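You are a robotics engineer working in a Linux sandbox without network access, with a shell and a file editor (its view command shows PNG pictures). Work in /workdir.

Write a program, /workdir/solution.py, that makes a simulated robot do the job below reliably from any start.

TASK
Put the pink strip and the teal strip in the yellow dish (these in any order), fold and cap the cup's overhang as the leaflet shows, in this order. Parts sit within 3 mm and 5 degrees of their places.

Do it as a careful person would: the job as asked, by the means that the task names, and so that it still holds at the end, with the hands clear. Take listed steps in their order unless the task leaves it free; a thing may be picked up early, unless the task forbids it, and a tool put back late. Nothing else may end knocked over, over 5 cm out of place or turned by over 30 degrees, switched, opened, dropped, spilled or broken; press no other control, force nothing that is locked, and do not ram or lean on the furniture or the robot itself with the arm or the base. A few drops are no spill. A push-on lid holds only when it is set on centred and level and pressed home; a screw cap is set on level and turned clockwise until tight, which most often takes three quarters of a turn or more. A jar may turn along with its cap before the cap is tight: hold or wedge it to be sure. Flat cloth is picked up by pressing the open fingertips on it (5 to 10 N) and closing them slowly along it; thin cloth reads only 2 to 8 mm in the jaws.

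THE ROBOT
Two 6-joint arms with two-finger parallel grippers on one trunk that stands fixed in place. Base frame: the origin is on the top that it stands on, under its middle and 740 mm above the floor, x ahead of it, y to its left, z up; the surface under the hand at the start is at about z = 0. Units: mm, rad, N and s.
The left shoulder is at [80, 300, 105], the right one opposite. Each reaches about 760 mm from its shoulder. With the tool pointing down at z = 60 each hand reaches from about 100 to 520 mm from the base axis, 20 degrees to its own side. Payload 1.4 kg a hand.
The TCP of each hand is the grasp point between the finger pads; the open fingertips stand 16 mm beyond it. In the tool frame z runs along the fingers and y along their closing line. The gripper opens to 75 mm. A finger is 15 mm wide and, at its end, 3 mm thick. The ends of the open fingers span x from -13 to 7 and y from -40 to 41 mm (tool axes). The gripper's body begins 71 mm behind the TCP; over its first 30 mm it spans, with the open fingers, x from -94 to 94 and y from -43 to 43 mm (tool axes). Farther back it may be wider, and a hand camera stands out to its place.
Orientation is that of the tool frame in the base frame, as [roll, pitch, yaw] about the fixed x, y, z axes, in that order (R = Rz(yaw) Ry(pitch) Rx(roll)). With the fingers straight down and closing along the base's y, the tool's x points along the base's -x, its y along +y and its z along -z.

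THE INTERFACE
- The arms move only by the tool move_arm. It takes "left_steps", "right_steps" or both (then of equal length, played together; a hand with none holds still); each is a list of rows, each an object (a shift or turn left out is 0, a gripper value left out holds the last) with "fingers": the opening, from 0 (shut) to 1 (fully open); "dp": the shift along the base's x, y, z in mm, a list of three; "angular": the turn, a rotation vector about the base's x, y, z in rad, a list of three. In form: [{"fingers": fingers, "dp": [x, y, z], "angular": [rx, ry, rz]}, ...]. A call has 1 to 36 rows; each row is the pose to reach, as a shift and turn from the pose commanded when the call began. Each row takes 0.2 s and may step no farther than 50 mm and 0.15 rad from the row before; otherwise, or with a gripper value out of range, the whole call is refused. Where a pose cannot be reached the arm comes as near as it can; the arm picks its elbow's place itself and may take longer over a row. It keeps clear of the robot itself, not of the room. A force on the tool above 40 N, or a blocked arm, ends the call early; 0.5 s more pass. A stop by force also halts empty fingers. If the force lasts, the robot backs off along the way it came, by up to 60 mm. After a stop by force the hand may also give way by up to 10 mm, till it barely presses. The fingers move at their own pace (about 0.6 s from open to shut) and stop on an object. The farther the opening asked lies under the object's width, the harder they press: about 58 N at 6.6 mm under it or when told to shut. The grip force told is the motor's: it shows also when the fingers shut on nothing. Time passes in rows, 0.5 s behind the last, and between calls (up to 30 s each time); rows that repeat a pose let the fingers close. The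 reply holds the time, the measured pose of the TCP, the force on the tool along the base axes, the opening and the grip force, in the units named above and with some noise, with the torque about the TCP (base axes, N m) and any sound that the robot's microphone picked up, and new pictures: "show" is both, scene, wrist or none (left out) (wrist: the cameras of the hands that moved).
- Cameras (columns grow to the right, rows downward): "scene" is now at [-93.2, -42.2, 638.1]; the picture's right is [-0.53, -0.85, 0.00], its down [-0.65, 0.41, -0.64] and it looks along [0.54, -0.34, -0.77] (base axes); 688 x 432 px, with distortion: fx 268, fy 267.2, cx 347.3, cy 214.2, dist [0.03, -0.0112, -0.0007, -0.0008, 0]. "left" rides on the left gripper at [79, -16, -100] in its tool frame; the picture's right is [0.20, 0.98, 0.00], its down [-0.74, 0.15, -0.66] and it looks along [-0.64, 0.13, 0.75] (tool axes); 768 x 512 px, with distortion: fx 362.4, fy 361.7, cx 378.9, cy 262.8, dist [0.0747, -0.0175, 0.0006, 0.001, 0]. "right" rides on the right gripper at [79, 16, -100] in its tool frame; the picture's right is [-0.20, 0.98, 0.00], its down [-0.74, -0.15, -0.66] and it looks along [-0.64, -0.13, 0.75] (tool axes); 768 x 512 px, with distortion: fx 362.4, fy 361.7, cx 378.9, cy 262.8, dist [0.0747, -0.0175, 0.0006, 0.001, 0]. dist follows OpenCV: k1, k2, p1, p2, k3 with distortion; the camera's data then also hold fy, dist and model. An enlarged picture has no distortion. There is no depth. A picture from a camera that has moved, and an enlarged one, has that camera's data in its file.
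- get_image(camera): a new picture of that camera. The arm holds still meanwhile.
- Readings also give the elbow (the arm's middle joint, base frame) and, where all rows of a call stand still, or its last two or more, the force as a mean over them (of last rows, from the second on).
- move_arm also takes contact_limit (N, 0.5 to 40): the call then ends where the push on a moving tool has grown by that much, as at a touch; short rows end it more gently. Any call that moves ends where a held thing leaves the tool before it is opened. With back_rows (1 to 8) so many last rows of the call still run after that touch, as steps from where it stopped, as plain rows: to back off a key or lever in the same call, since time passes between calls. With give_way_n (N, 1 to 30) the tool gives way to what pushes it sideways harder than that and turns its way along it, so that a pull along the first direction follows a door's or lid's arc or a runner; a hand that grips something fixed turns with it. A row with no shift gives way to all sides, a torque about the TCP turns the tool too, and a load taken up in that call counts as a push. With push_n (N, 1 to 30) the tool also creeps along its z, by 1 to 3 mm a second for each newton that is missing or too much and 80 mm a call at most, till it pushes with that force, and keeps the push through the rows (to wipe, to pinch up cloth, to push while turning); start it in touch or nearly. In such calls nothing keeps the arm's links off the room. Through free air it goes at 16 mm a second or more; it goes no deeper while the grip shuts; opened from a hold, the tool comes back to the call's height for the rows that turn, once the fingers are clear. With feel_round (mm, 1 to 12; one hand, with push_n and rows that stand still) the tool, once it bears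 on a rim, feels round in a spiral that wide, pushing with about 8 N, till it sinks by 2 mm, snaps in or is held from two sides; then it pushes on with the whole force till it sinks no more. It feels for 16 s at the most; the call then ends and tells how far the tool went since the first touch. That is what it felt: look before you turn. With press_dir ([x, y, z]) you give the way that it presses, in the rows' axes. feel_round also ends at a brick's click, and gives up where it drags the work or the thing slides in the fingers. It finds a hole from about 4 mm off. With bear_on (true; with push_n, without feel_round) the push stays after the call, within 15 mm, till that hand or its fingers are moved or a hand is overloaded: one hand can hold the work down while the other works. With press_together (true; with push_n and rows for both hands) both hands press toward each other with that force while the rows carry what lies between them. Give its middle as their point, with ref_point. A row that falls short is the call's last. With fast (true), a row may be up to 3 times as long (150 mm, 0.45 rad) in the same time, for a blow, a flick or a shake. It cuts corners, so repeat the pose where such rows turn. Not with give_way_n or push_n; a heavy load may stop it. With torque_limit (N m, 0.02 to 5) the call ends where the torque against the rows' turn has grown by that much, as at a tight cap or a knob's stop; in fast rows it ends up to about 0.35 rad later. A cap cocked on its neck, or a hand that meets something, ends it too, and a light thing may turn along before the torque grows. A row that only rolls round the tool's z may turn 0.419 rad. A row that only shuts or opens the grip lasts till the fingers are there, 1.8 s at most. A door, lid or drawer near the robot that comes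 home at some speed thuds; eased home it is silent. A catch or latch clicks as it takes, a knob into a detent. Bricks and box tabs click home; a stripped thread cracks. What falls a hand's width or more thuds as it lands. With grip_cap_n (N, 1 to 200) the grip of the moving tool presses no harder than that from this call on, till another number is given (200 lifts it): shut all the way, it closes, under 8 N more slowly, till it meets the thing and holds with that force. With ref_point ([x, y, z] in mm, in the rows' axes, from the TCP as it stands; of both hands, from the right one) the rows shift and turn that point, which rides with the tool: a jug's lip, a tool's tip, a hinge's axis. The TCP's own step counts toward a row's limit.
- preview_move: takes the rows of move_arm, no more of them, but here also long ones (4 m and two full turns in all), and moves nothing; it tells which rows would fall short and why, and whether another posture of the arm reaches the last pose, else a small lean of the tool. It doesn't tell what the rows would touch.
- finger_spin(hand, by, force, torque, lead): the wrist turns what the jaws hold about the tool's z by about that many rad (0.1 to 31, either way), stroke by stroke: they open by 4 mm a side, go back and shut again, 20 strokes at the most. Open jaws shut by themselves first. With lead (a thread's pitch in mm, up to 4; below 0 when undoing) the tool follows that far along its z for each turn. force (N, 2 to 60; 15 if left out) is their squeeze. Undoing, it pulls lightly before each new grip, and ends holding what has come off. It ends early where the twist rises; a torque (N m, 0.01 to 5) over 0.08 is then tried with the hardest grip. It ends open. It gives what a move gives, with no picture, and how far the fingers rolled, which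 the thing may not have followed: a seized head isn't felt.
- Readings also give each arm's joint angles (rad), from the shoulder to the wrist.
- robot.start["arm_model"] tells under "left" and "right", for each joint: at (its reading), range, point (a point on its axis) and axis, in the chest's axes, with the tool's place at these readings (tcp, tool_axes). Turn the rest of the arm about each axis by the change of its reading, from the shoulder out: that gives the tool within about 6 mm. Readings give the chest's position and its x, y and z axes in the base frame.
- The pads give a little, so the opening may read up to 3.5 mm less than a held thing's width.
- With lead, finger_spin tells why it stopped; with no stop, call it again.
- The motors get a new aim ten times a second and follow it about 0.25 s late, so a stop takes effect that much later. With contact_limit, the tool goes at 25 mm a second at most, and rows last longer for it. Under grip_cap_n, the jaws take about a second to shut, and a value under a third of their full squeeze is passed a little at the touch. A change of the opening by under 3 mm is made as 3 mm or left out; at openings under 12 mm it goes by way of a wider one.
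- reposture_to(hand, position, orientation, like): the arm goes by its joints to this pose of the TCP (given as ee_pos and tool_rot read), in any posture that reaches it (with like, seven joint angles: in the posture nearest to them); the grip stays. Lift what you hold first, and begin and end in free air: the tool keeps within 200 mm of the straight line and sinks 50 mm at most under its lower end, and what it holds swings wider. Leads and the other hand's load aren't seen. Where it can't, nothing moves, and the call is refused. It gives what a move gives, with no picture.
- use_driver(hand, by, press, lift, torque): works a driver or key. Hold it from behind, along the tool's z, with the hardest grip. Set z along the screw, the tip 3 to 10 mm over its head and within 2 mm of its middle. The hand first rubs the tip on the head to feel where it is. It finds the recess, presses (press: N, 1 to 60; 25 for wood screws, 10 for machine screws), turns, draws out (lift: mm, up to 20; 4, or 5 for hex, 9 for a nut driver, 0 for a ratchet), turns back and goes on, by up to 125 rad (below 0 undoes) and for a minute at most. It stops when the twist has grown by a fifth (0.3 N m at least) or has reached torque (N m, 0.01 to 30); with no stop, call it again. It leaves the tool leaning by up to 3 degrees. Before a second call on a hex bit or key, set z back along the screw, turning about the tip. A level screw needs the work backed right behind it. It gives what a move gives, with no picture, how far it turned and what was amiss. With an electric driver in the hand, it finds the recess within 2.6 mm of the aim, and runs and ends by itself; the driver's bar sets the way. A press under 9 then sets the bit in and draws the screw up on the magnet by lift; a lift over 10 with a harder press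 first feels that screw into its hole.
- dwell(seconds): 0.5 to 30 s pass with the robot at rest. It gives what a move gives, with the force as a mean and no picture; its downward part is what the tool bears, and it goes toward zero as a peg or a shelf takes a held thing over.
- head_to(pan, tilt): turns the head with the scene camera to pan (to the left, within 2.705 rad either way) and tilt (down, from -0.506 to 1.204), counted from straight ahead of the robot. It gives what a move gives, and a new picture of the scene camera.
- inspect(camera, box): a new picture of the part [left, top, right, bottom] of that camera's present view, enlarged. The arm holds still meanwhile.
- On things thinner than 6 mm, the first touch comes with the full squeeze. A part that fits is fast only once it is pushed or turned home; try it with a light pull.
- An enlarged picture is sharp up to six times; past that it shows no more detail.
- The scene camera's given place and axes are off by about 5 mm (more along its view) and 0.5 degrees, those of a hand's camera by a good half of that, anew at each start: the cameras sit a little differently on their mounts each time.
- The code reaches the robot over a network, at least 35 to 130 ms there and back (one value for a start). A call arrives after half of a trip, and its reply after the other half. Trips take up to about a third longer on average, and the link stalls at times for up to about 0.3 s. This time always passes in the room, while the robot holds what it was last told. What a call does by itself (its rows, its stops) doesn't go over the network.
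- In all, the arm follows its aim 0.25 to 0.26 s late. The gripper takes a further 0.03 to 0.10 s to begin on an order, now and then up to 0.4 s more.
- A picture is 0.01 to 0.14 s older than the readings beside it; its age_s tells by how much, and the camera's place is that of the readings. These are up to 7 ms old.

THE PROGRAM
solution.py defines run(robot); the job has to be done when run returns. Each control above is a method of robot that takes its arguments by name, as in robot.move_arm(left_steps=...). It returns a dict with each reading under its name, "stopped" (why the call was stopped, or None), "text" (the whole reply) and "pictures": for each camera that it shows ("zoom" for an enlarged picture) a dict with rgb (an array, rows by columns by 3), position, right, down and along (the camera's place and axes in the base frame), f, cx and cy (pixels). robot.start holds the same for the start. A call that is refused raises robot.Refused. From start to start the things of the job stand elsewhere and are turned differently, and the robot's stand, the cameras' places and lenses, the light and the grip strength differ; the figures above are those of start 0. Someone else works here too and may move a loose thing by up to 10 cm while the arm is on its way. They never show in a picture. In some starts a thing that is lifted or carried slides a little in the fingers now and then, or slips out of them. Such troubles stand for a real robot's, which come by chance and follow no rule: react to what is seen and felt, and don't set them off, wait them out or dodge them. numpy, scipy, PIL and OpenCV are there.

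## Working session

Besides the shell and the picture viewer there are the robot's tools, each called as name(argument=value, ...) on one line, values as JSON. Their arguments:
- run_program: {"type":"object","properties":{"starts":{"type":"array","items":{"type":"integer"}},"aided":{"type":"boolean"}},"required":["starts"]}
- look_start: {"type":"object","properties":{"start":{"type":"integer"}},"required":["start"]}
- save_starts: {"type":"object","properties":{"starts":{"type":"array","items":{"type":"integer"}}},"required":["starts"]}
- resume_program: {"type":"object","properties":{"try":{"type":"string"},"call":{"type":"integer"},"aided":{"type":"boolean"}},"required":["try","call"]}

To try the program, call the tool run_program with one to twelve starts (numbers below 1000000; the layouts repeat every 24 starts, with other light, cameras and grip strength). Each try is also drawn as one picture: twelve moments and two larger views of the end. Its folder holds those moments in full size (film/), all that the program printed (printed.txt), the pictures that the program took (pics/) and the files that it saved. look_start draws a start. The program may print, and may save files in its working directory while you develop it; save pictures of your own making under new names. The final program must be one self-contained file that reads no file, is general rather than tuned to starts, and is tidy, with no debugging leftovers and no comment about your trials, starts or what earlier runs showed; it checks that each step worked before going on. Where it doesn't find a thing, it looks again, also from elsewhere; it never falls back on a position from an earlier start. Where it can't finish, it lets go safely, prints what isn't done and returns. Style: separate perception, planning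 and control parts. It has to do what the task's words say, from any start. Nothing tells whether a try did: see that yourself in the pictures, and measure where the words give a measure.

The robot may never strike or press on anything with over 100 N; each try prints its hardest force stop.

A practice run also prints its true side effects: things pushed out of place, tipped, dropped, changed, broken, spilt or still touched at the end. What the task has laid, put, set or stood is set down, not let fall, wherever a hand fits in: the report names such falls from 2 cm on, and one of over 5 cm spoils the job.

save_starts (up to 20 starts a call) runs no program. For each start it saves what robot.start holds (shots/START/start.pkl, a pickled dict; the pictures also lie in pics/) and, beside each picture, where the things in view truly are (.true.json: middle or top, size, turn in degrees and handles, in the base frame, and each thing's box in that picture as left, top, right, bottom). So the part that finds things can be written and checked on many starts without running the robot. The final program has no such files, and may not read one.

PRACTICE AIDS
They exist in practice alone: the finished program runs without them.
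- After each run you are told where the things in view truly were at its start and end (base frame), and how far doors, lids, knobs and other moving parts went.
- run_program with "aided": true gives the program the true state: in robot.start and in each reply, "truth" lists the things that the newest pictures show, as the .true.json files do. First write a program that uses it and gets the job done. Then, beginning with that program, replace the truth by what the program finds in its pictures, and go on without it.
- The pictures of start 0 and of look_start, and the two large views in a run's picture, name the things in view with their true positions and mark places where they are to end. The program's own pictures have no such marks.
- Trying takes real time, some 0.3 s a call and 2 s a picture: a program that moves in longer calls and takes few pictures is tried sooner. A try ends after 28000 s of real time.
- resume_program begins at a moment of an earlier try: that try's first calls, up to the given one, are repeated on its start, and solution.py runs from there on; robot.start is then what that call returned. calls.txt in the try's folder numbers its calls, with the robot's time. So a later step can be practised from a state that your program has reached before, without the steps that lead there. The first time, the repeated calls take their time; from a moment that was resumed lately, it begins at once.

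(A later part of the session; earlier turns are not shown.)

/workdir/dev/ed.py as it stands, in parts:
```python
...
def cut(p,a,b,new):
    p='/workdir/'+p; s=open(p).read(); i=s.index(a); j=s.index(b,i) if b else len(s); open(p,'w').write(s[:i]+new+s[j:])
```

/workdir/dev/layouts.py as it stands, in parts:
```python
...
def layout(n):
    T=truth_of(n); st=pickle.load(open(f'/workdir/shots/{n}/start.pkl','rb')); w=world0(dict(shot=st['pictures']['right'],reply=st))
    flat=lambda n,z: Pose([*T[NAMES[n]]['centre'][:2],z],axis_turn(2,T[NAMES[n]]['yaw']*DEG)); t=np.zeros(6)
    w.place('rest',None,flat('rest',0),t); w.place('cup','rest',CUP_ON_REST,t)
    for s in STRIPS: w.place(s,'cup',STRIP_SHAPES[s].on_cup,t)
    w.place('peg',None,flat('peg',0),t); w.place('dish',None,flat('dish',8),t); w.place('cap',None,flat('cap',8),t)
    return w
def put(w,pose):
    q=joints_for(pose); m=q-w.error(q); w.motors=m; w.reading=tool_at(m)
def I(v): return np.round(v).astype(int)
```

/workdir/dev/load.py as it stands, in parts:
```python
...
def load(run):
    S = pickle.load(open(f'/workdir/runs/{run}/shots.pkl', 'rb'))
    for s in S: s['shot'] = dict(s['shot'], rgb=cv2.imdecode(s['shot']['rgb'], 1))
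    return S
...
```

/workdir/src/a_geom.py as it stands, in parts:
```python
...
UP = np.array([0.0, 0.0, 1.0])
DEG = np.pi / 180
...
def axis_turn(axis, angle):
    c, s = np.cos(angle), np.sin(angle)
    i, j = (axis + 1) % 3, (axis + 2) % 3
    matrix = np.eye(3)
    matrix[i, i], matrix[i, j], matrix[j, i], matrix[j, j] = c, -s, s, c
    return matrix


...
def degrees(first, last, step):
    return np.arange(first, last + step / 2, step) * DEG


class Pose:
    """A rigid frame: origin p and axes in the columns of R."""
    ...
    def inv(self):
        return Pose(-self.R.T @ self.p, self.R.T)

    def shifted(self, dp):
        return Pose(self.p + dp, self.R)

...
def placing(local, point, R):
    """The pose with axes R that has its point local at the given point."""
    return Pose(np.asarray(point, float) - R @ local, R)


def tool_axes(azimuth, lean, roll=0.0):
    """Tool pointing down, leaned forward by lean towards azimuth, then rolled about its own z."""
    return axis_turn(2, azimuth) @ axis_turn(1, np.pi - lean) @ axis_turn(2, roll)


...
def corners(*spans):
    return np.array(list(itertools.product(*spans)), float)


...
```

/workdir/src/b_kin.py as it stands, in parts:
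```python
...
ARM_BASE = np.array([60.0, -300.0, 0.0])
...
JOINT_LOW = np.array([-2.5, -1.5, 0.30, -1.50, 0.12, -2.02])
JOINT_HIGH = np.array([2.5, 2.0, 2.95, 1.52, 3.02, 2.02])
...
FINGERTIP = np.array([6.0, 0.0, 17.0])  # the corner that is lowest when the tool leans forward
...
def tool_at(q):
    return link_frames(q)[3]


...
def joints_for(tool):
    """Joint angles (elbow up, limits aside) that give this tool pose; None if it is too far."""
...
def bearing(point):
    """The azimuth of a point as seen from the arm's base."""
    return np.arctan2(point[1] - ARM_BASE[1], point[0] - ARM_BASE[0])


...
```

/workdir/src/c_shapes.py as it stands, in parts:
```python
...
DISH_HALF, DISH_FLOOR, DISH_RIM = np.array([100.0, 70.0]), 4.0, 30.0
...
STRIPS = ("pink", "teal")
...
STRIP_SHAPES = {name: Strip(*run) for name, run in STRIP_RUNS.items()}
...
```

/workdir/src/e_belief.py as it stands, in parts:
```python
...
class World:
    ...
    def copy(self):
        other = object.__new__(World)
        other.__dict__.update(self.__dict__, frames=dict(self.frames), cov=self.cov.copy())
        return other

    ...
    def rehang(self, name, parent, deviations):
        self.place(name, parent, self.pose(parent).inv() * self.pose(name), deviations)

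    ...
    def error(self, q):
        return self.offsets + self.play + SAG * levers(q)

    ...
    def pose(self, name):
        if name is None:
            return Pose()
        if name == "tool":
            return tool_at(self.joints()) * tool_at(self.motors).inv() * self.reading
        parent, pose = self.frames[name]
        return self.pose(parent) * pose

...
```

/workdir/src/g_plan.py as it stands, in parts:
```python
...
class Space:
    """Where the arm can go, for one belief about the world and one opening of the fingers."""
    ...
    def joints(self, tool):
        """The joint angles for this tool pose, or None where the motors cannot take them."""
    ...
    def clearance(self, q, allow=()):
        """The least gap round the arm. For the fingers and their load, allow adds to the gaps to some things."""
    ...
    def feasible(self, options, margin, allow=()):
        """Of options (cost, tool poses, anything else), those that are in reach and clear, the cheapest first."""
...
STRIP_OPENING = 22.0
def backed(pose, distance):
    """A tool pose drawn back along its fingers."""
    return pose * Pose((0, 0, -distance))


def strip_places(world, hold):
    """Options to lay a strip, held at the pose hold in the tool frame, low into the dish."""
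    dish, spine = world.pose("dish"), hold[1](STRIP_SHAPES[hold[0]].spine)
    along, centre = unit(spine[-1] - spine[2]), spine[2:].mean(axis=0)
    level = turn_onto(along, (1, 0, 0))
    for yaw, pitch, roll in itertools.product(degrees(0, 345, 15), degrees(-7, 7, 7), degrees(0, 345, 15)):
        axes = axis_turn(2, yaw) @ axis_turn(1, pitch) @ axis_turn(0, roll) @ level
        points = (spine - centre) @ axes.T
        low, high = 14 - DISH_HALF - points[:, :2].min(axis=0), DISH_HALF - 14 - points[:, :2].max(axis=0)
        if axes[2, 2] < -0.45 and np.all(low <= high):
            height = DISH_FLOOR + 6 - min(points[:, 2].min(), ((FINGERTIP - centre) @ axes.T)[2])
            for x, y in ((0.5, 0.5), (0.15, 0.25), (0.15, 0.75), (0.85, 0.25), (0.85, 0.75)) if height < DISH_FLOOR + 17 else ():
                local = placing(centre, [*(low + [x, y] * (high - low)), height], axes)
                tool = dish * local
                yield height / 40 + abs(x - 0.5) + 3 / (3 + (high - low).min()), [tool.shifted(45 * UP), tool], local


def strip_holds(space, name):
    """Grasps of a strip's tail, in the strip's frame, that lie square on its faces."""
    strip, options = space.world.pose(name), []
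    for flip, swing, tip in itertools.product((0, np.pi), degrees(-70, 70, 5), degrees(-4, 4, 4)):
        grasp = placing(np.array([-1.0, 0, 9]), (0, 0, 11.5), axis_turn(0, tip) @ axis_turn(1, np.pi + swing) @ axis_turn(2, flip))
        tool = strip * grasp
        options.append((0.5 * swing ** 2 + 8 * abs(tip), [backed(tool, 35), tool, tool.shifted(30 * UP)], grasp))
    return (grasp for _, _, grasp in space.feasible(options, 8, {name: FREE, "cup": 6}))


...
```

```bash
cd /workdir && for f in hooks fake load pe replay ed layouts sheet; do echo "#### $f"; cat dev/$f.py; done; echo; cat exp/e9.py; ls exp runs
```

```text
#### hooks

# ---- dev hooks
import pickle
LOG = open('log.txt', 'w'); SHOTS = []; TRUTH = {}
def say(*a): print(*a, file=LOG, flush=True)
np.set_printoptions(precision=1, suppress=True, linewidth=200)
class Spy:
    def __init__(s, robot):
        s.robot = robot; s.start = robot.start; s.Refused = robot.Refused; s.n = 0; s.last = robot.start; s.keep(robot.start)
    def keep(s, r):
        if 'right_ee_pos' in r: s.last = r
        for t in r.get('truth', []): TRUTH[t['name']] = t
        if 'right' in r.get('pictures', {}):
            SHOTS.append(dict(n=s.n, shot=r['pictures']['right'], reply={k: v for k, v in s.last.items() if k != 'pictures'}, truth=dict(TRUTH), seen=[t['name'] for t in r.get('truth', [])]))
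    def __getattr__(s, name):
        f = getattr(s.robot, name)
        def call(**kw):
            r = f(**kw); s.n += 1; s.keep(r)
            extra = [l for l in r['text'].splitlines() if not l.startswith(('left_', 'right_', 'chest', 'time_s', 'head pan', 'right joints allow'))]
            if name == 'move_arm': say('   #%d t%.0f rows %d p %s w %.1f F %s %s' % (s.n, r['time_s'], len(kw['right_steps']), np.array(r['right_ee_pos']), r['right_gripper_width'], np.array(r['right_contact_force']).round(), ' | '.join(extra)[:200]))
            return r
        return call
def save_shots():
    for s in SHOTS: s['shot'] = dict(s['shot'], rgb=cv2.imencode('.jpg', s['shot']['rgb'], [1, 98, cv2.IMWRITE_JPEG_SAMPLING_FACTOR, cv2.IMWRITE_JPEG_SAMPLING_FACTOR_444])[1])
    pickle.dump(SHOTS, open('shots.pkl', 'wb'))
def from_truth(world, T):
    flat = lambda n, z: Pose([*T[n]['centre'][:2], z], axis_turn(2, T[n]['yaw'] * DEG))
    tight = spread((.4, .4, .1), (.05, .05, .3))
    if 'wooden cup rest' in T:
        world.place('rest', None, flat('wooden cup rest', 0), tight); world.place('cup', 'rest', CUP_ON_REST, spread(.3, (.1, .1, 1)))
        for n in STRIPS: world.place(n, 'cup', STRIP_SHAPES[n].on_cup, spread(.5, 1))
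    if 'purple cup peg' in T: world.place('peg', None, flat('purple cup peg', 0), tight)
    if 'yellow dish' in T: world.place('dish', None, flat('yellow dish', 8), tight)
    if 'gold foot cap' in T: world.place('cap', None, flat('gold foot cap', T['gold foot cap']['centre'][2] - 6), tight if T['gold foot cap']['tilt'] < 2 else spread(2, 10))
#### fake
"""A kinematic stand-in for the robot, to check plans without running the simulator."""
import pickle, json, glob, sys, time, os
os.chdir('/tmp')
def truth_of(s):
    T = {}
    for f in glob.glob(f'/workdir/shots/{s}/pics/*.true.json'):
        t = json.load(open(f)); t = t if isinstance(t, list) else t.get('things', t)
        T.update({k['name']: k for k in t})
    return T
class Fake:
    class Refused(Exception): pass
    def __init__(s, n, G):
        s.G = G; s.start = pickle.load(open(f'/workdir/shots/{n}/start.pkl', 'rb')); s.start['truth'] = list(truth_of(n).values())
        s.pose = G['reading_of'](s.start); s.w = 75.; s.t = 0; s.trace = []
    def move_arm(s, right_steps, **kw):
        G = s.G; np = G['np']; base = s.pose; txt = ''; prev = base
        for r in right_steps:
            s.pose = G['Pose'](base.p + r['dp'], G['rot'](r['angular']) @ base.R); s.w = r.get('fingers', s.w / 75) * 75; s.t += .2
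            d, a = prev.gap(s.pose); assert d < 50 and a < .15; prev = s.pose
            q = G['joints_for'](s.pose); s.trace.append((q, s.w))
            if q is None or (q < G['JOINT_LOW'] - .04).any() or (q > G['JOINT_HIGH'] + .04).any(): txt = 'out of reach'
        return {'right_ee_pos': s.pose.p, 'right_tool_rot': G['Rotation'].from_matrix(s.pose.R).as_euler('xyz'), 'right_joint angles': np.insert(q, 2, 0), 'right_gripper_width': s.w, 'text': txt, 'stopped': None, 'time_s': s.t, 'right_contact_force': [0, 0, 0]}
    def get_image(s, camera): return dict(pictures=s.start['pictures'], text='')
if __name__ == '__main__':
    for n in sys.argv[1:]:
        G = {}; exec(open('/workdir/solution.py').read(), G); t = time.time(); G['run'](Fake(int(n), G)); print(n, 'cpu', round(time.time() - t, 1)); print(''.join(l for l in open('/tmp/log.txt') if not l.startswith('   #') or 'reach' in l))
#### load
import pickle, cv2, numpy as np, glob
def load(run):
    S = pickle.load(open(f'/workdir/runs/{run}/shots.pkl', 'rb'))
    for s in S: s['shot'] = dict(s['shot'], rgb=cv2.imdecode(s['shot']['rgb'], 1))
    return S
def sheet(name, imgs, cols=4, width=480):
    ims = [cv2.resize(i, (width, int(width * i.shape[0] / i.shape[1])), interpolation=cv2.INTER_AREA) for i in imgs]
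    h = max(i.shape[0] for i in ims); ims = [np.vstack([i, np.zeros((h - i.shape[0], width, 3), np.uint8)]) for i in ims]
    while len(ims) % cols: ims.append(np.zeros_like(ims[0]))
    cv2.imwrite('/workdir/view/' + name, np.vstack([np.hstack(ims[k:k + cols]) for k in range(0, len(ims), cols)])[..., ::-1])
def G():
    g = {}; exec(''.join(open(f).read() for f in sorted(glob.glob('/workdir/src/*.py'))), g); return g
#### pe
import sys; sys.path.insert(0,'/workdir/dev')
from load import *
g=G(); globals().update(g)
np.set_printoptions(precision=1, suppress=True, linewidth=200)
NAMES={'rest':'wooden cup rest','peg':'purple cup peg','dish':'yellow dish','cap':'gold foot cap','cup':'slim cup'}
def world0(s):
    sh=s['shot']; axes=Rotation.from_matrix(np.array([sh['right'],sh['down'],sh['along']]).T).as_matrix()
    w=World(reading_of(s['reply']).inv()*Pose(sh['position'],axes)); feed(w,s); return w
def feed(w,s):
    r=s['reply']; w.follow(np.array(r['right_joint angles'])[[0,1,3,4,5,6]],reading_of(r),r['right_gripper_width'])
def draw(w,pic,names=None,k=1):
    im=np.clip(pic.rgb,0,255).astype(np.uint8).copy()
    if k!=1: im=cv2.resize(im,None,fx=k,fy=k,interpolation=cv2.INTER_CUBIC)
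    for n in names or ['tool']+w.things():
        ps=w.seen_from_camera(n); m=np.zeros(im.shape[:2],np.uint8)
        for p in ps:
            if p[:,2].max()>10: cv2.fillConvexPoly(m,cv2.convexHull((((pic.pixels(p)+.5)*k-.5)*8).astype(np.int32)),1,shift=3)
        cv2.drawContours(im,cv2.findContours(m,cv2.RETR_LIST,cv2.CHAIN_APPROX_NONE)[0],-1,(255,0,0) if n in('tool','teal') else (0,255,0) if n!='cup' else (0,0,255),1)
    return im
#### replay
import sys; sys.path.insert(0,'/workdir/dev')
from pe import *
import time
def err(w,T):
    o=''
    for n in ('rest','peg','dish','cap'):
        if n in w.frames and NAMES[n] in T:
            p=w.pose(n); t=T[NAMES[n]]; o+=' %s %s'%(n,(p.p[:2]-t['centre'][:2]).round())
            if n in('rest','dish'): o+='%+.0f'%((np.arctan2(p.R[1,0],p.R[0,0])/DEG-t['yaw']+90)%180-90)
            if n=='cap': o+=' z%+.1f t%.0f/%d'%(p((0,0,6))[2]-t['centre'][2],np.arccos(p.R[2,2])/DEG,t['tilt'])
    return o
def replay(run,verbose=True):
    S=load(run); w=world0(S[0]); white=white_of(S[0]['shot'],w.pose('camera')); out=[]
    for k,s in enumerate(S):
        feed(w,s); pic=Picture(s['shot'],white); t=time.time()
        if k<2: w=with_fingertips(w,pic)
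        w0=w; w,seen,missed=observed(w,pic)
        if verbose is True or verbose and (missed or k==len(S)-1 or set(w.things())-set(w0.things())): print(k,'%.1fs'%(time.time()-t),' '.join(sorted(seen)),'MISSED %s'%missed if missed else '','|',err(w,S[-1]['truth']),'| dq',w.error(w.motors)/DEG)
        out.append((w.copy(),pic,seen,missed))
    return S,out
if __name__=='__main__':
    S,out=replay(sys.argv[1],True if len(sys.argv)<3 else 2)
    sheet('s.png',[draw(w,p) for w,p,_,_ in out])
#### ed
def sub(p,*pairs):
    p='/workdir/'+p; s=open(p).read()
    for a,b in pairs:
        assert s.count(a)>=1,(p,a); s=s.replace(a,b)
    open(p,'w').write(s)
def cut(p,a,b,new):
    p='/workdir/'+p; s=open(p).read(); i=s.index(a); j=s.index(b,i) if b else len(s); open(p,'w').write(s[:i]+new+s[j:])
#### layouts
import sys; sys.path.insert(0,'/workdir/dev')
from pe import *
import json,time
def truth_of(s):
    T = {}
    for f in glob.glob(f'/workdir/shots/{s}/pics/*.true.json'):
        t = json.load(open(f)); t = t if isinstance(t, list) else t.get('things', t)
        T.update({k['name']: k for k in t})
    if s==7: T['yellow dish']=dict(centre=[730,-130,23],yaw=-10)
    if s==12: T['yellow dish']=dict(centre=[680,-125,23],yaw=-5)
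    return T
def layout(n):
    T=truth_of(n); st=pickle.load(open(f'/workdir/shots/{n}/start.pkl','rb')); w=world0(dict(shot=st['pictures']['right'],reply=st))
    flat=lambda n,z: Pose([*T[NAMES[n]]['centre'][:2],z],axis_turn(2,T[NAMES[n]]['yaw']*DEG)); t=np.zeros(6)
    w.place('rest',None,flat('rest',0),t); w.place('cup','rest',CUP_ON_REST,t)
    for s in STRIPS: w.place(s,'cup',STRIP_SHAPES[s].on_cup,t)
    w.place('peg',None,flat('peg',0),t); w.place('dish',None,flat('dish',8),t); w.place('cap',None,flat('cap',8),t)
    return w
def put(w,pose):
    q=joints_for(pose); m=q-w.error(q); w.motors=m; w.reading=tool_at(m)
def I(v): return np.round(v).astype(int)
#### sheet
import sys, glob
from PIL import Image, ImageDraw
# usage: sheet.py out cols width files...
out, cols, w = sys.argv[1], int(sys.argv[2]), int(sys.argv[3]); fs = sys.argv[4:]
ims = [Image.open(f).convert('RGB') for f in fs]
h = max(int(i.height * w / i.width) for i in ims)
W = Image.new('RGB', (w * cols, h * ((len(ims) + cols - 1) // cols)))
for k, i in enumerate(ims):
    j = i.resize((w, int(i.height * w / i.width)), Image.LANCZOS)
    ImageDraw.Draw(j).text((3, 3), fs[k].split('/')[-1][:-4], fill=(255, 255, 0))
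    W.paste(j, ((k % cols) * w, (k // cols) * h))
W.save(out)

def run(robot):
    robot = Spy(robot); arm = Arm(robot); w = arm.world
    try:
        from_truth(w, TRUTH); say(w.things())
        start = arm.tool
        for up in (60, 120, 170):
            sp = Space(World.copy(w), 75)
            pose = next(p for p in (Pose(start.p + UP * up, tool_axes(0, l)) for l in degrees(0, 60, 5)) if sp.joints(p) is not None)
            arm.slide([pose], step=25)
        arm.shoot()
        for r, b, d in ((230, 25, 450), (450, 20, 430), (680, 10, 480)):
            sp = Space(w, 0).add_unseen(); target = ARM_BASE + heading(b * DEG) * r
            pose = next(sp.viewpoints(target, d), None); say('survey', r, pose and (pose.p, sp.joints(pose) / DEG))
            if pose and arm.travel(pose, sp, 0): arm.shoot()
        from_truth(w, TRUTH)
        for name, d, o in (('cap', 300, 75), ('cap', 200, 0), ('dish', 330, 0), ('peg', 280, 75), ('cup', 280, 0), ('teal', 200, 25), ('pink', 200, 25), ('cup', 200, 75)):
            if name not in w.frames: continue
            sp = Space(w, 75); target = w.pose(name).p + UP * 110 * (name == 'peg')
            pose = next(sp.viewpoints(target, d), None); say(name, pose and (pose.p, sp.joints(pose) / DEG))
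            if pose and arm.travel(pose, sp, o): arm.shoot()
    finally:
        save_shots()
exp:
e1.py
e2.py
e3.py
e4.py
e5.py
e6.py
e7.py
e8.py
e9.py

runs:
003_start12
003_start22
003_start3
003_start6
004_start12
005_start12
005_start7
006_start12
006_start7
007_start12
008_start12
009_start12
010_start12
011_start12
012_start12
013_start12
014_start12
015_start25
015_start27
015_start29
015_start32
015_start41
015_start42
015_start45
015_start47
```

```bash
cd /workdir && cat > /tmp/t1.py <<'EOF'
import sys; sys.path.insert(0,'/workdir/dev')
from layouts import *
for n in range(24):
    w=layout(n); d=w.pose('dish'); c=w.pose('cap'); r=w.pose('rest'); p=w.pose('peg')
    print(n,'dish',I(d.p[:2]),'rad',I(np.linalg.norm(d.p[:2]-ARM_BASE[:2])),'yaw',I(np.arctan2(d.R[1,0],d.R[0,0])/DEG),'cap',I(c.p[:2]),I(np.linalg.norm(c.p[:2]-ARM_BASE[:2])),'cap in dish fr',I(d.inv()(c.p)[:2]),'peg',I(p.p[:2]),'rest',I(r.p[:2]),I(np.arctan2(r.R[1,0],r.R[0,0])/DEG))
EOF
python3 /tmp/t1.py; cat shots/8/pics/000_scene.true.json | head -c 2500
```

```text
0 dish [ 731 -146] rad 688 yaw -2 cap [ 670 -292] 610 cap in dish fr [ -56 -148] peg [ 489 -107] rest [ 240 -187] -14
1 dish [ 656 -134] rad 619 yaw 23 cap [ 709 -284] 649 cap in dish fr [ -10 -159] peg [ 455 -161] rest [ 216 -185] -3
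2 dish [ 677 -150] rad 635 yaw -6 cap [ 592 -289] 532 cap in dish fr [ -70 -147] peg [ 456 -167] rest [ 251 -161] 4
3 dish [ 749 -147] rad 706 yaw -23 cap [ 749 -289] 689 cap in dish fr [  55 -131] peg [ 471 -140] rest [ 228 -199] 4
4 dish [ 748 -136] rad 707 yaw 5 cap [ 734 -290] 674 cap in dish fr [ -27 -152] peg [507 -92] rest [ 263 -174] 6
5 dish [ 741 -153] rad 697 yaw -26 cap [ 615 -261] 556 cap in dish fr [ -66 -152] peg [492 -62] rest [ 303 -207] -9
6 dish [ 700 -131] rad 662 yaw 4 cap [ 640 -290] 580 cap in dish fr [ -71 -154] peg [ 490 -149] rest [ 231 -149] -11
7 dish [ 730 -130] rad 691 yaw -10 cap [ 654 -266] 595 cap in dish fr [ -51 -147] peg [508 -77] rest [ 278 -180] -1
8 dish [ 773 -134] rad 732 yaw -2 cap [ 804 -261] 745 cap in dish fr [  35 -126] peg [ 526 -152] rest [ 290 -209] 15
9 dish [ 742 -128] rad 703 yaw -5 cap [ 804 -291] 744 cap in dish fr [  76 -157] peg [ 477 -128] rest [ 220 -156] -1
10 dish [ 655 -109] rad 625 yaw 8 cap [ 616 -254] 558 cap in dish fr [ -59 -138] peg [ 428 -164] rest [ 196 -149] -8
11 dish [ 786 -144] rad 743 yaw -16 cap [ 761 -284] 701 cap in dish fr [  15 -141] peg [ 528 -108] rest [ 275 -202] 10
12 dish [ 680 -125] rad 644 yaw -5 cap [ 755 -275] 695 cap in dish fr [  88 -143] peg [ 475 -161] rest [ 272 -196] -13
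13 dish [ 722 -145] rad 680 yaw -4 cap [ 764 -277] 704 cap in dish fr [  51 -129] peg [488 -66] rest [ 253 -148] -6
14 dish [ 750 -134] rad 710 yaw -22 cap [ 650 -227] 594 cap in dish fr [ -58 -124] peg [ 470 -142] rest [ 211 -178] -12
15 dish [ 730 -114] rad 695 yaw -10 cap [ 633 -270] 574 cap in dish fr [ -68 -170] peg [ 481 -155] rest [ 260 -200] -35
16 dish [ 697 -123] rad 661 yaw -9 cap [ 755 -263] 696 cap in dish fr [  79 -129] peg [ 470 -139] rest [ 234 -175] 4
17 dish [ 686 -109] rad 654 yaw 1 cap [ 780 -254] 721 cap in dish fr [  91 -147] peg [ 478 -127] rest [ 222 -149] -26
18 dish [ 660 -110] rad 629 yaw 98 cap [ 606 -292] 546 cap in dish fr [-173   79] peg [ 474 -175] rest [ 244 -211] -8
19 dish [ 721 -108] rad 688 yaw -14 cap [ 746 -239] 689 cap in dish fr [  56 -121] peg [ 478 -124] rest [ 269 -164] 3
20 dish [ 788 -146] rad 744 yaw -11 cap [ 816 -275] 756 cap in dish fr [  52 -121] peg [ 523 -107] rest [ 264 -169] 22
21 dish [ 788 -142] rad 745 yaw -28 cap [ 684 -246] 626 cap in dish fr [ -43 -141] peg [518 -70] rest [ 268 -200] -37
22 dish [ 724 -127] rad 686 yaw -13 cap [ 698 -280] 638 cap in dish fr [   9 -155] peg [ 483 -107] rest [ 234 -180] -14
23 dish [ 756 -115] rad 720 yaw -22 cap [ 749 -277] 689 cap in dish fr [  54 -153] peg [483 -79] rest [ 229 -164] 10
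{"time_s": 0.0, "things": [{"name": "pink strip", "centre": [291.0, -223.0, 84.0], "size": [128.0, 11.0, 22.0], "yaw": 8.0, "tilt": 25, "foot_top_z": [68.0, 100.0], "box": [384, 190, 409, 221]}, {"name": "dish", "top": [773.0, -134.0, 12.0], "size": [194.0, 134.0], "yaw": -2.0}, {"name": "teal strip", "centre": [290.0, -191.0, 82.0], "size": [128.0, 11.0, 22.0], "yaw": -159.0, "tilt": 26, "foot_top_z": [66.0, 97.0], "box": [367, 190, 401, 223]}, {"name": "purple cup peg", "centre": [526.0, -152.0, 91.0], "size": [120.0, 120.0, 181.0], "yaw": -42.0, "tilt": 0, "foot_top_z": [0.0, 181.0], "box": [325, 118, 374, 185]}, {"name": "slim cup", "centre": [285.0, -211.0, 50.0], "size": [54.0, 54.0, 165.0], "yaw": -75.0, "tilt": 90, "foot_top_z": [23.0, 77.0], "box": [366, 185, 416, 243]}, {"name": "gold foot cap", "centre": [804.0, -261.0, 14.0], "size": [60.0, 60.0, 12.0], "yaw": -18.0, "tilt": 0, "foot_top_z": [8.0, 20.0], "box": [354, 106, 368, 117]}, {"name": "sixth vinyl tab", "centre": [376.0, -211.0, 60.0], "moves": "turns", "axis": [-0.1, 0.37, 0.92], "pivot": [371.0, -212.0, 60.0], "now": -4.0, "shut_open": [90.0, 0.0]}, {"name": "fifth vinyl tab", "centre": [372.0, -198.0, 73.0], "moves": "turns", "axis": [-0.24, 0.89, 0.38], "pivot": [368.0, -199.0, 73.0], "now": -4.0, "shut_open": [90.0, 0.0]}, {"name": "seventh vinyl tab", "centre": [376.0, -211.0, 41.0], "moves": "turns", "axis": [0.1, -0.37, 0.92], "pivot": [371.0, -212.0, 41.0], "now": -4.0, "shut_open": [90.0, 0.0]}, {"name": "fourth vinyl tab", "centre": [367.0, -179.0, 73.0], "moves": "turns", "axis": [-0.24, 0.89, -0.38], "pivot": [363.0, -180.0, 73.0], "now": -4.0, "shut_open": [90.0, 0.0]}, {"name": "third vinyl tab", "centre": [364.0, -166.0, 60.0], "moves": "turns", "axis": [-0.1, 0.37, -0.92], "pivot": [360.0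, -167.0, 60.0], "now": -4.0, "shut_open": [90.0, 0.0]}, {"name": "leaflet", "centre": [437.0, 141.0, 133.0], "size": [420.0, 193.0, 265.0], "yaw": -3.0, "tilt": 0, "foot_top_z": [0.0, 265.0], "box": [183, 81, 297, 273]}, {"name": "wooden cup rest", "centre": [290.0, -209.0, 23.0], "size": [220.0, 100.0, 45.0], "yaw": 15.0, "tilt": 0, "foot_top_z": [0.0, 45.0], "box": [354, 195, 424, 260]}, {"name": "small pine board", "centre": [771.0, -180.0, 4.0], "size": [210.0, 240.0, 8.0], "yaw": -2.0, "tilt": 0, "foot_top_z": [0.0, 8.0], "box": [309, 102, 380, 143]}, {"name": "yellow dish", "centre": [773.0, -134.0, 23.0], "size": [200.0, 140.0, 30.0], "yaw": -2.0, "tilt": 0, "foot_top_z": [8.0, 
```

```bash
cd /workdir && python3 - <<'EOF'
import sys; sys.path.insert(0,'dev')
from ed import *
cut('src/g_plan.py','def strip_places','def strip_holds','''def strip_places(world, name, hold):
    """Options to lay a strip, held at the pose hold in the tool frame, low into the dish."""
    dish, points = world.pose("dish"), np.vstack([hold(STRIP_SHAPES[name].spine), FINGERTIP])
    for turn, lean, roll in itertools.product(degrees(-70, 70, 10), degrees(0, 60, 6), degrees(-110, 110, 10)):
        axes = dish.R.T @ tool_axes(bearing(dish.p) + turn, lean, roll)
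        local = points @ axes.T
        least, most = local.min(axis=0), local.max(axis=0)
        fall = local[2:-1, 2].mean() - least[2]
        for margin in (22, 11) if fall < 14 else ():
            low, high = margin - DISH_HALF - least[:2], DISH_HALF - margin - most[:2]
            for share in corners((0, 0.15, 0.5, 0.85, 1), (0, 1)) if np.all(low <= high) else ():
                tool = dish * Pose([*(low + share * (high - low)), DISH_FLOOR + 4 - least[2]], axes)
                yield fall / 10 + 10 / margin + abs(share[0] - 0.5), [tool.shifted(35 * UP), tool], dish.inv() * tool


''')
EOF
cat > /tmp/t2.py <<'EOF'
import sys; sys.path.insert(0,'/workdir/dev')
from layouts import *
for n in map(int,sys.argv[1:]):
    w=layout(n); o='%d'%n
    for name in STRIPS:
        sp=Space(w,STRIP_OPENING); t=time.time(); res=None
        for k,gr in enumerate(itertools.islice(strip_holds(sp,name),3)):
            w2=w.copy(); put(w2,w.pose(name)*gr); w2.rehang(name,'tool',np.zeros(6)); s2=Space(w2,14)
            opts=list(strip_places(w2,name,gr.inv()))
            res=next(s2.feasible(opts,2,{'board':3}),None)
            if res: break
        if res:
            pts=res[2](gr.inv()(STRIP_SHAPES[name].spine))
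            o+=' | %s k%d n%d cost %.1f q %s h %s mar %s %.1fs'%(name,k,len(opts),res[0],I(s2.joints(res[1][1])/DEG),I(pts[[0,2,-1],2]-4),I(DISH_HALF-np.abs(pts[:,:2]).max(axis=0)),time.time()-t)
        else: o+=' | %s NONE'%name
    print(o)
EOF
python3 /tmp/t2.py 0 1 4 8 9 11 14 15 18 20 21 22 23
```

```text
0 | pink k0 n13930 cost 0.6 q [ 13  56  53  24  75 -23] h [19  6  4] mar [44 22] 1.1s | teal k0 n15400 cost 0.7 q [ 18  60  46  36 132  61] h [24  4  7] mar [52 22] 1.0s
1 | pink k0 n13360 cost 0.5 q [ 16  46  66  36  73 -45] h [20  4  5] mar [48 22] 2.1s | teal k0 n16450 cost 0.6 q [ 14  40  82  14 111  40] h [23  4  5] mar [52 22] 1.8s
4 | pink k0 n14050 cost 1.1 q [ 15  57  50  26  76 -23] h [22  8  4] mar [30 22] 1.0s | teal k1 n16710 cost 1.6 q [ 16  59  51  25 123  58] h [22  4 25] mar [53 22] 2.1s
8 | pink k0 n14410 cost 1.8 q [17 59 48 19 85 -3] h [33 21  4] mar [22 22] 1.1s | teal NONE
9 | pink k0 n14350 cost 0.7 q [ 14  61  42  30  75 -24] h [22  8  4] mar [43 22] 1.1s | teal k0 n15780 cost 1.5 q [ 20  63  41  38 132  71] h [22  4 24] mar [52 22] 0.9s
11 | pink k0 n14720 cost 1.8 q [ 12  64  39  25  74 -12] h [33 21  4] mar [22 22] 1.1s | teal NONE
14 | pink k0 n14480 cost 0.6 q [ 12  58  50  26  74 -25] h [19  6  4] mar [37 22] 1.0s | teal NONE
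15 | pink k0 n14210 cost 0.6 q [ 15  56  53  25  75 -24] h [19  6  4] mar [40 22] 1.1s | teal NONE
18 | pink k0 n13170 cost 0.7 q [ 22  44  75  13  86 -14] h [22  8  4] mar [52 22] 1.4s | teal k0 n18140 cost 0.6 q [ 7 45 73 16 75  6] h [23  4  5] mar [35 22] 1.8s
20 | pink k0 n14610 cost 1.8 q [ 12  65  36  26  74 -12] h [33 21  4] mar [22 22] 1.1s | teal NONE
21 | pink k0 n14510 cost 1.6 q [ 11  63  41  24  73 -13] h [30 19  4] mar [27 22] 0.9s | teal NONE
22 | pink k0 n14260 cost 0.6 q [ 14  53  60  22  75 -24] h [19  6  4] mar [39 22] 1.1s | teal NONE
23 | pink k0 n15030 cost 0.7 q [ 14  62  42  30  74 -25] h [22  8  4] mar [37 22] 1.0s | teal NONE
```

```bash
cd /workdir && cat > /tmp/t3.py <<'EOF'
import sys; sys.path.insert(0,'/workdir/dev')
from layouts import *
import collections
for n in map(int,sys.argv[1:]):
    w=layout(n); name='teal'
    sp=Space(w,STRIP_OPENING); grs=list(strip_holds(sp,name)); print(n,len(grs))
    for gr in grs[::max(1,len(grs)//6)]:
        w2=w.copy(); put(w2,w.pose(name)*gr); w2.rehang(name,'tool',np.zeros(6)); s2=Space(w2,14)
        opts=list(strip_places(w2,name,gr.inv())); ok=[o for o in opts if all(s2.joints(p) is not None for p in o[1])]
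        sp_=gr.inv()(STRIP_SHAPES[name].spine)
        c=collections.Counter()
        for o in ok[::max(1,len(ok)//100)]:
            q=s2.joints(o[1][1]); bad=[nm for nm in set(n for n,_ in s2.solids) if (lambda keep:(setattr(s2,'solids',[x for x in keep if x[0]==nm]),s2.clearance(q),setattr(s2,'solids',keep))[1])(s2.solids)<2]
            c[tuple(bad)]+=1
        print('  q',I(w2.joints()/DEG),'spine',I(sp_[0]),I(sp_[2]),I(sp_[-1]),len(opts),len(ok),dict(c))
EOF
python3 /tmp/t3.py 22 15 20
```

```text
22 18
  q [ 23  10 101  71  72 -49] spine [-6  0  6] [12  3 18] [ 37 123  37] 14980 252 {('dish',): 82, ('dish', 'peg'): 28, ('dish', 'left'): 2, ('board', 'dish', 'peg'): 8, ('board', 'dish'): 4, ('dish', 'peg', 'left'): 2}
  q [ 19   5 108  65  64 -51] spine [-6  0  7] [13  3 16] [ 41 123  30] 16290 186 {('dish',): 118, ('dish', 'peg'): 41, ('dish', 'left'): 1, ('board', 'dish', 'peg'): 10, ('board', 'dish'): 12, ('dish', 'peg', 'left'): 2, (): 2}
  q [ 24   8 103  69  73 -50] spine [-5  0  6] [12  4 18] [ 30 126  32] 17800 189 {('dish',): 103, ('dish', 'peg'): 27, (): 14, ('board', 'dish', 'peg'): 21, ('board', 'dish'): 23, ('board', 'dish', 'peg', 'left'): 1}
  q [ 22   6 106  66  69 -52] spine [-6  0  6] [13  4 17] [ 32 126  29] 16780 164 {('dish',): 87, ('dish', 'peg'): 25, (): 14, ('board', 'dish', 'peg'): 18, ('board', 'dish'): 20}
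  q [ 20   3 110  63  65 -53] spine [-6  0  7] [13  4 16] [ 33 126  26] 16890 154 {('dish',): 89, ('dish', 'peg'): 13, ('dish', 'left'): 1, (): 9, ('board', 'dish', 'peg'): 12, ('board', 'dish'): 30}
  q [ 31  17  94  78  84 -46] spine [-5  0  5] [ 9  4 21] [ 23 126  39] 16200 247 {('dish',): 72, ('dish', 'peg'): 17, ('board', 'dish'): 13, ('board', 'dish', 'peg'): 15, (): 7}
15 16
  q [ 13  13  98  72  75 -38] spine [-5  0  5] [11  3 19] [ 34 123  40] 14950 209 {('dish',): 69, ('board', 'dish', 'left'): 4, ('dish', 'left'): 2, ('board', 'dish', 'peg'): 6, ('board', 'dish'): 4, ('dish', 'peg'): 20}
  q [ 10   6 106  64  68 -40] spine [-6  0  6] [13  3 17] [ 39 123  33] 15500 173 {('dish',): 119, ('dish', 'left'): 7, ('board', 'dish'): 12, ('board', 'dish', 'left'): 2, ('board', 'dish', 'peg'): 5, ('dish', 'peg'): 28}
  q [  5   0 114  56  61 -41] spine [-6  0  7] [14  3 14] [ 43 123  26] 15830 125 {('dish',): 93, ('dish', 'left'): 5, ('board', 'dish'): 10, ('board', 'dish', 'left'): 2, ('board', 'dish', 'peg'): 8, ('dish', 'peg'): 7}
  q [ 15  11 100  70  76 -40] spine [-5  0  5] [11  4 19] [ 28 126  34] 16880 154 {('dish',): 99, (): 14, ('board', 'dish'): 26, ('board', 'dish', 'left'): 4, ('board', 'dish', 'peg'): 9, ('dish', 'peg'): 2}
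  q [ 16  15  96  74  80 -39] spine [-5  0  5] [10  4 20] [ 25 126  37] 16310 174 {('dish',): 112, (): 11, ('board', 'dish'): 24, ('board', 'dish', 'left'): 5, ('board', 'dish', 'peg'): 15, ('dish', 'peg'): 7}
  q [ 11   4 108  62  70 -41] spine [-6  0  6] [13  4 17] [ 32 126  29] 17190 134 {('dish',): 82, ('dish', 'left'): 1, (): 10, ('board', 'dish'): 26, ('board', 'dish', 'left'): 2, ('board', 'dish', 'peg'): 11, ('dish', 'peg'): 2}
  q [  9   1 112  59  66 -42] spine [-6  0  7] [13  4 16] [ 33 126  26] 17240 117 {('dish',): 74, ('dish', 'left'): 1, ('board', 'dish'): 21, ('board', 'dish', 'left'): 2, ('board', 'dish', 'peg'): 11, ('dish', 'peg'): 2, (): 6}
  q [  6  -2 115  55  62 -43] spine [-6  0  7] [14  4 14] [ 35 126  23] 16650 109 {('dish',): 63, ('dish', 'left'): 1, ('board', 'dish'): 26, ('board', 'dish', 'left'): 2, ('board', 'dish', 'peg'): 13, (): 4}
20 6
  q [18 18 97 77 73 86] spine [4 0 6] [-15  -4  17] [ -34 -126   29] 15740 48 {('dish', 'peg'): 15, ('board', 'dish', 'peg', 'table'): 18, ('dish',): 4, ('peg',): 5, ('board', 'dish', 'table'): 6}
  q [21 18 96 78 78 89] spine [3 0 6] [-14  -4  18] [ -32 -126   32] 16360 30 {('dish', 'peg'): 4, ('board', 'dish', 'peg', 'table'): 18, ('board', 'dish', 'table'): 7, ('dish',): 1}
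  q [23 18 94 79 82 91] spine [3 0 5] [-13  -4  19] [ -30 -126   34] 15760 30 {('dish', 'peg'): 4, ('board', 'dish', 'peg', 'table'): 18, ('board', 'dish', 'table'): 7, ('dish',): 1}
  q [ 32  18  91  79  71 -79] spine [-6  0  6] [13  4 17] [ 32 126  29] 16990 15 {('dish',): 8, ('board', 'dish', 'peg'): 5, ('board', 'dish'): 2}
  q [ 30  18  92  78  66 -82] spine [-6  0  7] [13  4 16] [ 33 126  26] 17350 15 {('dish',): 6, ('board', 'dish', 'peg'): 6, (): 1, ('board', 'dish'): 2}
  q [ 27  18  93  78  61 -84] spine [-6  0  7] [14  4 14] [ 35 126  23] 17020 15 {('dish',): 6, ('board', 'dish', 'peg'): 6, (): 1, ('board', 'dish'): 2}
```

```bash
cd /workdir && cat > /tmp/t4.py <<'EOF'
import sys; sys.path.insert(0,'/workdir/dev')
from layouts import *
def why(sp,q,allow,m):
    keep=sp.solids; bad=[]
    for nm in sorted(set(n for n,_ in keep)):
        sp.solids=[x for x in keep if x[0]==nm]
        if sp.clearance(q,allow)<m: bad.append(nm)
    sp.solids=keep; return bad
if __name__=='__main__':
  for n in map(int,sys.argv[1:]):
    w=layout(n); name='teal'; sp=Space(w,STRIP_OPENING); strip=w.pose(name); print(n)
    for flip in (0,np.pi):
      for swing in degrees(-70,70,14):
        grasp = placing(np.array([-1.0, 0, 9]), (0, 0, 11.5), axis_turn(1, np.pi + swing) @ axis_turn(2, flip)); tool=strip*grasp
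        q=joints_for(tool); o=''
        for p in [backed(tool, 35), tool, tool.shifted(30 * UP)]:
            qq=sp.joints(p); o+=' X' if qq is None else ' %s'%why(sp,qq,{name: FREE, "cup": 6},8)
        print('  ',I(flip/DEG),I(swing/DEG),None if q is None else I(q/DEG),o)
EOF
python3 /tmp/t4.py 22 20; python3 -c "
import pickle,numpy as np
s=pickle.load(open('/workdir/shots/0/start.pkl','rb')); print([np.round(np.degrees(j['range'])) for j in s['arm_model']['right']['joints']] if 'joints' in s['arm_model']['right'] else s['arm_model']['right'])"
```

```text
22
   0 -70 [ 16   2 111  62  60 -52]  [] [] []
   0 -56 [ 23  10 102  71  71 -49]  [] [] []
   0 -42 [ 29  19  92  80  81 -45]  X [] []
   0 -28 [ 34  28  83  89  89 -42]  X X X
   0 -14 [ 38  38  75  98  96 -38]  X X X
   0 0 [ 41  48  68 108 102 -33]  X X X
   0 14 [ 43  57  62 117 108 -28]  X X X
   0 28 [ 45  66  59 125 112 -23]  X X X
   0 42 [ 46  73  59 132 115 -17]  X X X
   0 56 [ 47  79  63 138 118 -10]  X X X
   0 70 [ 47  84  69 143 120  -2]  X X X
   180 -70 [  2  -2 125  61  60 111]  [] ['cup'] []
   180 -56 [  9   1 116  70  72 117]  [] X X
   180 -42 [ 16   7 106  79  83 122]  X X X
   180 -28 [ 23  15  96  89  93 129]  X X X
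   180 -14 [ 29  24  87  99 101 135]  X X X
   180 0 [ 34  34  77 111 107 142]  X X X
   180 14 [ 38  45  69 122 112 149]  X X X
   180 28 [ 41  55  62 133 116 156]  X X X
   180 42 [ 43  64  58 143 118 163]  X X X
   180 56 [ 45  72  57 152 120 171]  X X X
   180 70 [ 46  77  60 158 120 178]  X X X
20
   0 -70 [ 27  20  91  80  61 -81]  X [] []
   0 -56 [ 34  22  87  82  74 -75]  X [] X
   0 -42 [ 41  26  83  85  86 -69]  X [] X
   0 -28 [ 47  31  79  89  97 -63]  X X X
   0 -14 [ 52  37  76  94 107 -57]  X X X
   0 0 [ 56  44  73 100 116 -50]  X X X
   0 14 [ 59  51  72 107 124 -42]  X X X
   0 28 [ 61  59  71 115 131 -32]  X X X
   0 42 [ 61  67  72 124 136 -19]  X X X
   0 56 [ 61  75  74 135 139  -4]  X X X
   0 70 [ 60  81  79 145 140  13]  X X X
   180 -70 [14 21 99 77 64 85]  [] ['cup'] []
   180 -56 [20 20 94 80 77 91]  X [] []
   180 -42 [27 21 89 84 89 98]  X [] X
   180 -28 [ 34  24  84  89 101 105]  X X X
   180 -14 [ 41  29  79  96 112 113]  X X X
   180 0 [ 47  35  74 104 121 122]  X X X
   180 14 [ 52  43  70 114 129 132]  X X X
   180 28 [ 56  51  67 125 135 145]  X X X
   180 42 [ 59  59  66 137 139 160]  X X X
   180 56 [ 61  66  69 148 140 176]  X X X
   180 70 [  62   73   74  158  138 -168]  X X X
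{'at': [0.00367, 0.43406, 0.0, 1.27077, 1.43326, 1.56748, 0.00681], 'range': [[-2.58309, 3.01942], [-1.53589, 2.05949], [0.0, 0.0], [0.03491, 3.05433], [-1.53589, 1.53589], [0.03491, 3.10669], [-2.05949, 2.05949]], 'point': [[60.0, -300.0, -40.9], [80.0, -299.9, 0.0], [80.0, -299.9, 0.0], [191.0, -299.5, 239.6], [441.8, -298.6, 266.3], [481.6, -298.4, 192.4], [442.2, -298.5, 157.0]], 'axis': [[0.0, 0.0, 1.0], [-0.0037, 1.0, 0.0], [0.0, 0.0, 0.0], [-0.0037, 1.0, 0.0], [-0.0037, 1.0, 0.0], [-1.0, -0.0037, -0.0035], [0.0035, 0.0034, -1.0]], 'slides': [False, False, False, False, False, False, False], 'tcp': [398.7, -297.9, 25.8], 'tool_axes': [[-1.0, 0.0032, -0.0035], [0.0032, 1.0, 0.0034], [0.0035, 0.0034, -1.0]]}
```

```bash
cd /workdir && cat > /tmp/t5.py <<'EOF'
import sys; sys.path.insert(0,'/workdir/dev')
from layouts import *
from scipy.optimize import minimize
rng=np.random.default_rng(0)
for n in map(int,sys.argv[1:]):
    w=layout(n); name='teal'
    sp=Space(w,STRIP_OPENING); grs=list(strip_holds(sp,name)); print(n,len(grs))
    seen=set()
    for gr in grs:
        sp_=gr.inv()(STRIP_SHAPES[name].spine); key=np.sign(sp_[-1,1])
        if key in seen: continue
        seen.add(key)
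        w2=w.copy(); put(w2,w.pose(name)*gr); w2.rehang(name,'tool',np.zeros(6)); s2=Space(w2,14); dish=w.pose('dish')
        def f(x,show=False):
            q=x; tool=tool_at(q); pts=dish.inv()(tool(sp_)); m=q-w.error(q)
            fall=pts[2:,2].mean()-7; mar=(DISH_HALF-np.abs(pts[:,:2]).max(axis=0)).min(); cl=min(s2.clearance(q,{'board':3}),(pts[:,2].min()-5))
            lim=np.maximum(JOINT_LOW+[0,0,.05,0,0,0]-m,0).sum()+np.maximum(m-JOINT_HIGH,0).sum()
            if show: print('   side',key,'fall %.1f mar %.1f cl %.1f'%(fall,mar,cl),'q',I(q/DEG),'pts',I(pts[0]),I(pts[2]),I(pts[-1]))
            return fall+3*max(12-mar,0)+5*max(2-cl,0)+1000*lim
        opts=[o for o in strip_places(w2,name,gr.inv()) if joints_for(o[1][1]) is not None]
        qs=[joints_for(o[1][1]) for o in opts]; qs=[q for q in qs if (q<JOINT_HIGH+.2).all() and (q>JOINT_LOW-.2).all()]; qs=sorted(qs[::max(1,len(qs)//150)],key=f)[:4]
        best=min((minimize(f,q,method='Nelder-Mead',options=dict(maxfev=1200,initial_simplex=np.vstack([q,q+np.eye(6)*.05]))) for q in qs),key=lambda r:r.fun); f(best.x,True)
EOF
python3 /tmp/t5.py 8 11 20 21 23
```

```text
8 1
   side -1.0 fall 8.8 mar 13.0 cl 2.0 q [12 74 22 35 70 -1] pts [-68  31  18] [-48  36  25] [ 32 -57   7]
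11 8
   side -1.0 fall 10.3 mar 13.4 cl 2.0 q [ 8 70 33 24 61 -3] pts [-72  -4  20] [-55   6  28] [ 51 -57   7]
   side 1.0 fall 7.7 mar 13.1 cl 2.0 q [ 6 72 27 22 78  2] pts [ -8 -49  42] [-14 -46  21] [-83  57   7]
20 6
   side -1.0 fall 9.2 mar 13.0 cl 2.0 q [10 72 29 25 67  0] pts [-70  15  17] [-52  22  26] [ 42 -57   7]
   side 1.0 fall 9.0 mar 13.1 cl 2.0 q [ 5 68 36 17 75 -6] pts [-18 -53  45] [-21 -48  24] [-85  57   7]
21 16
   side 1.0 fall 9.3 mar 13.2 cl 2.0 q [ 8 66 38 15 89  6] pts [ -4 -55  45] [ -4 -49  24] [-68  57   7]
23 20
   side 1.0 fall 4.7 mar 13.0 cl 2.0 q [ 8 68 37 17 74  3] pts [  5 -36  35] [ -1 -33  15] [-87  57   7]
   side -1.0 fall 3.5 mar 13.0 cl 2.0 q [17 71 27 32 85  4] pts [-61   5   9] [-43  16  14] [ 58 -57   7]
```

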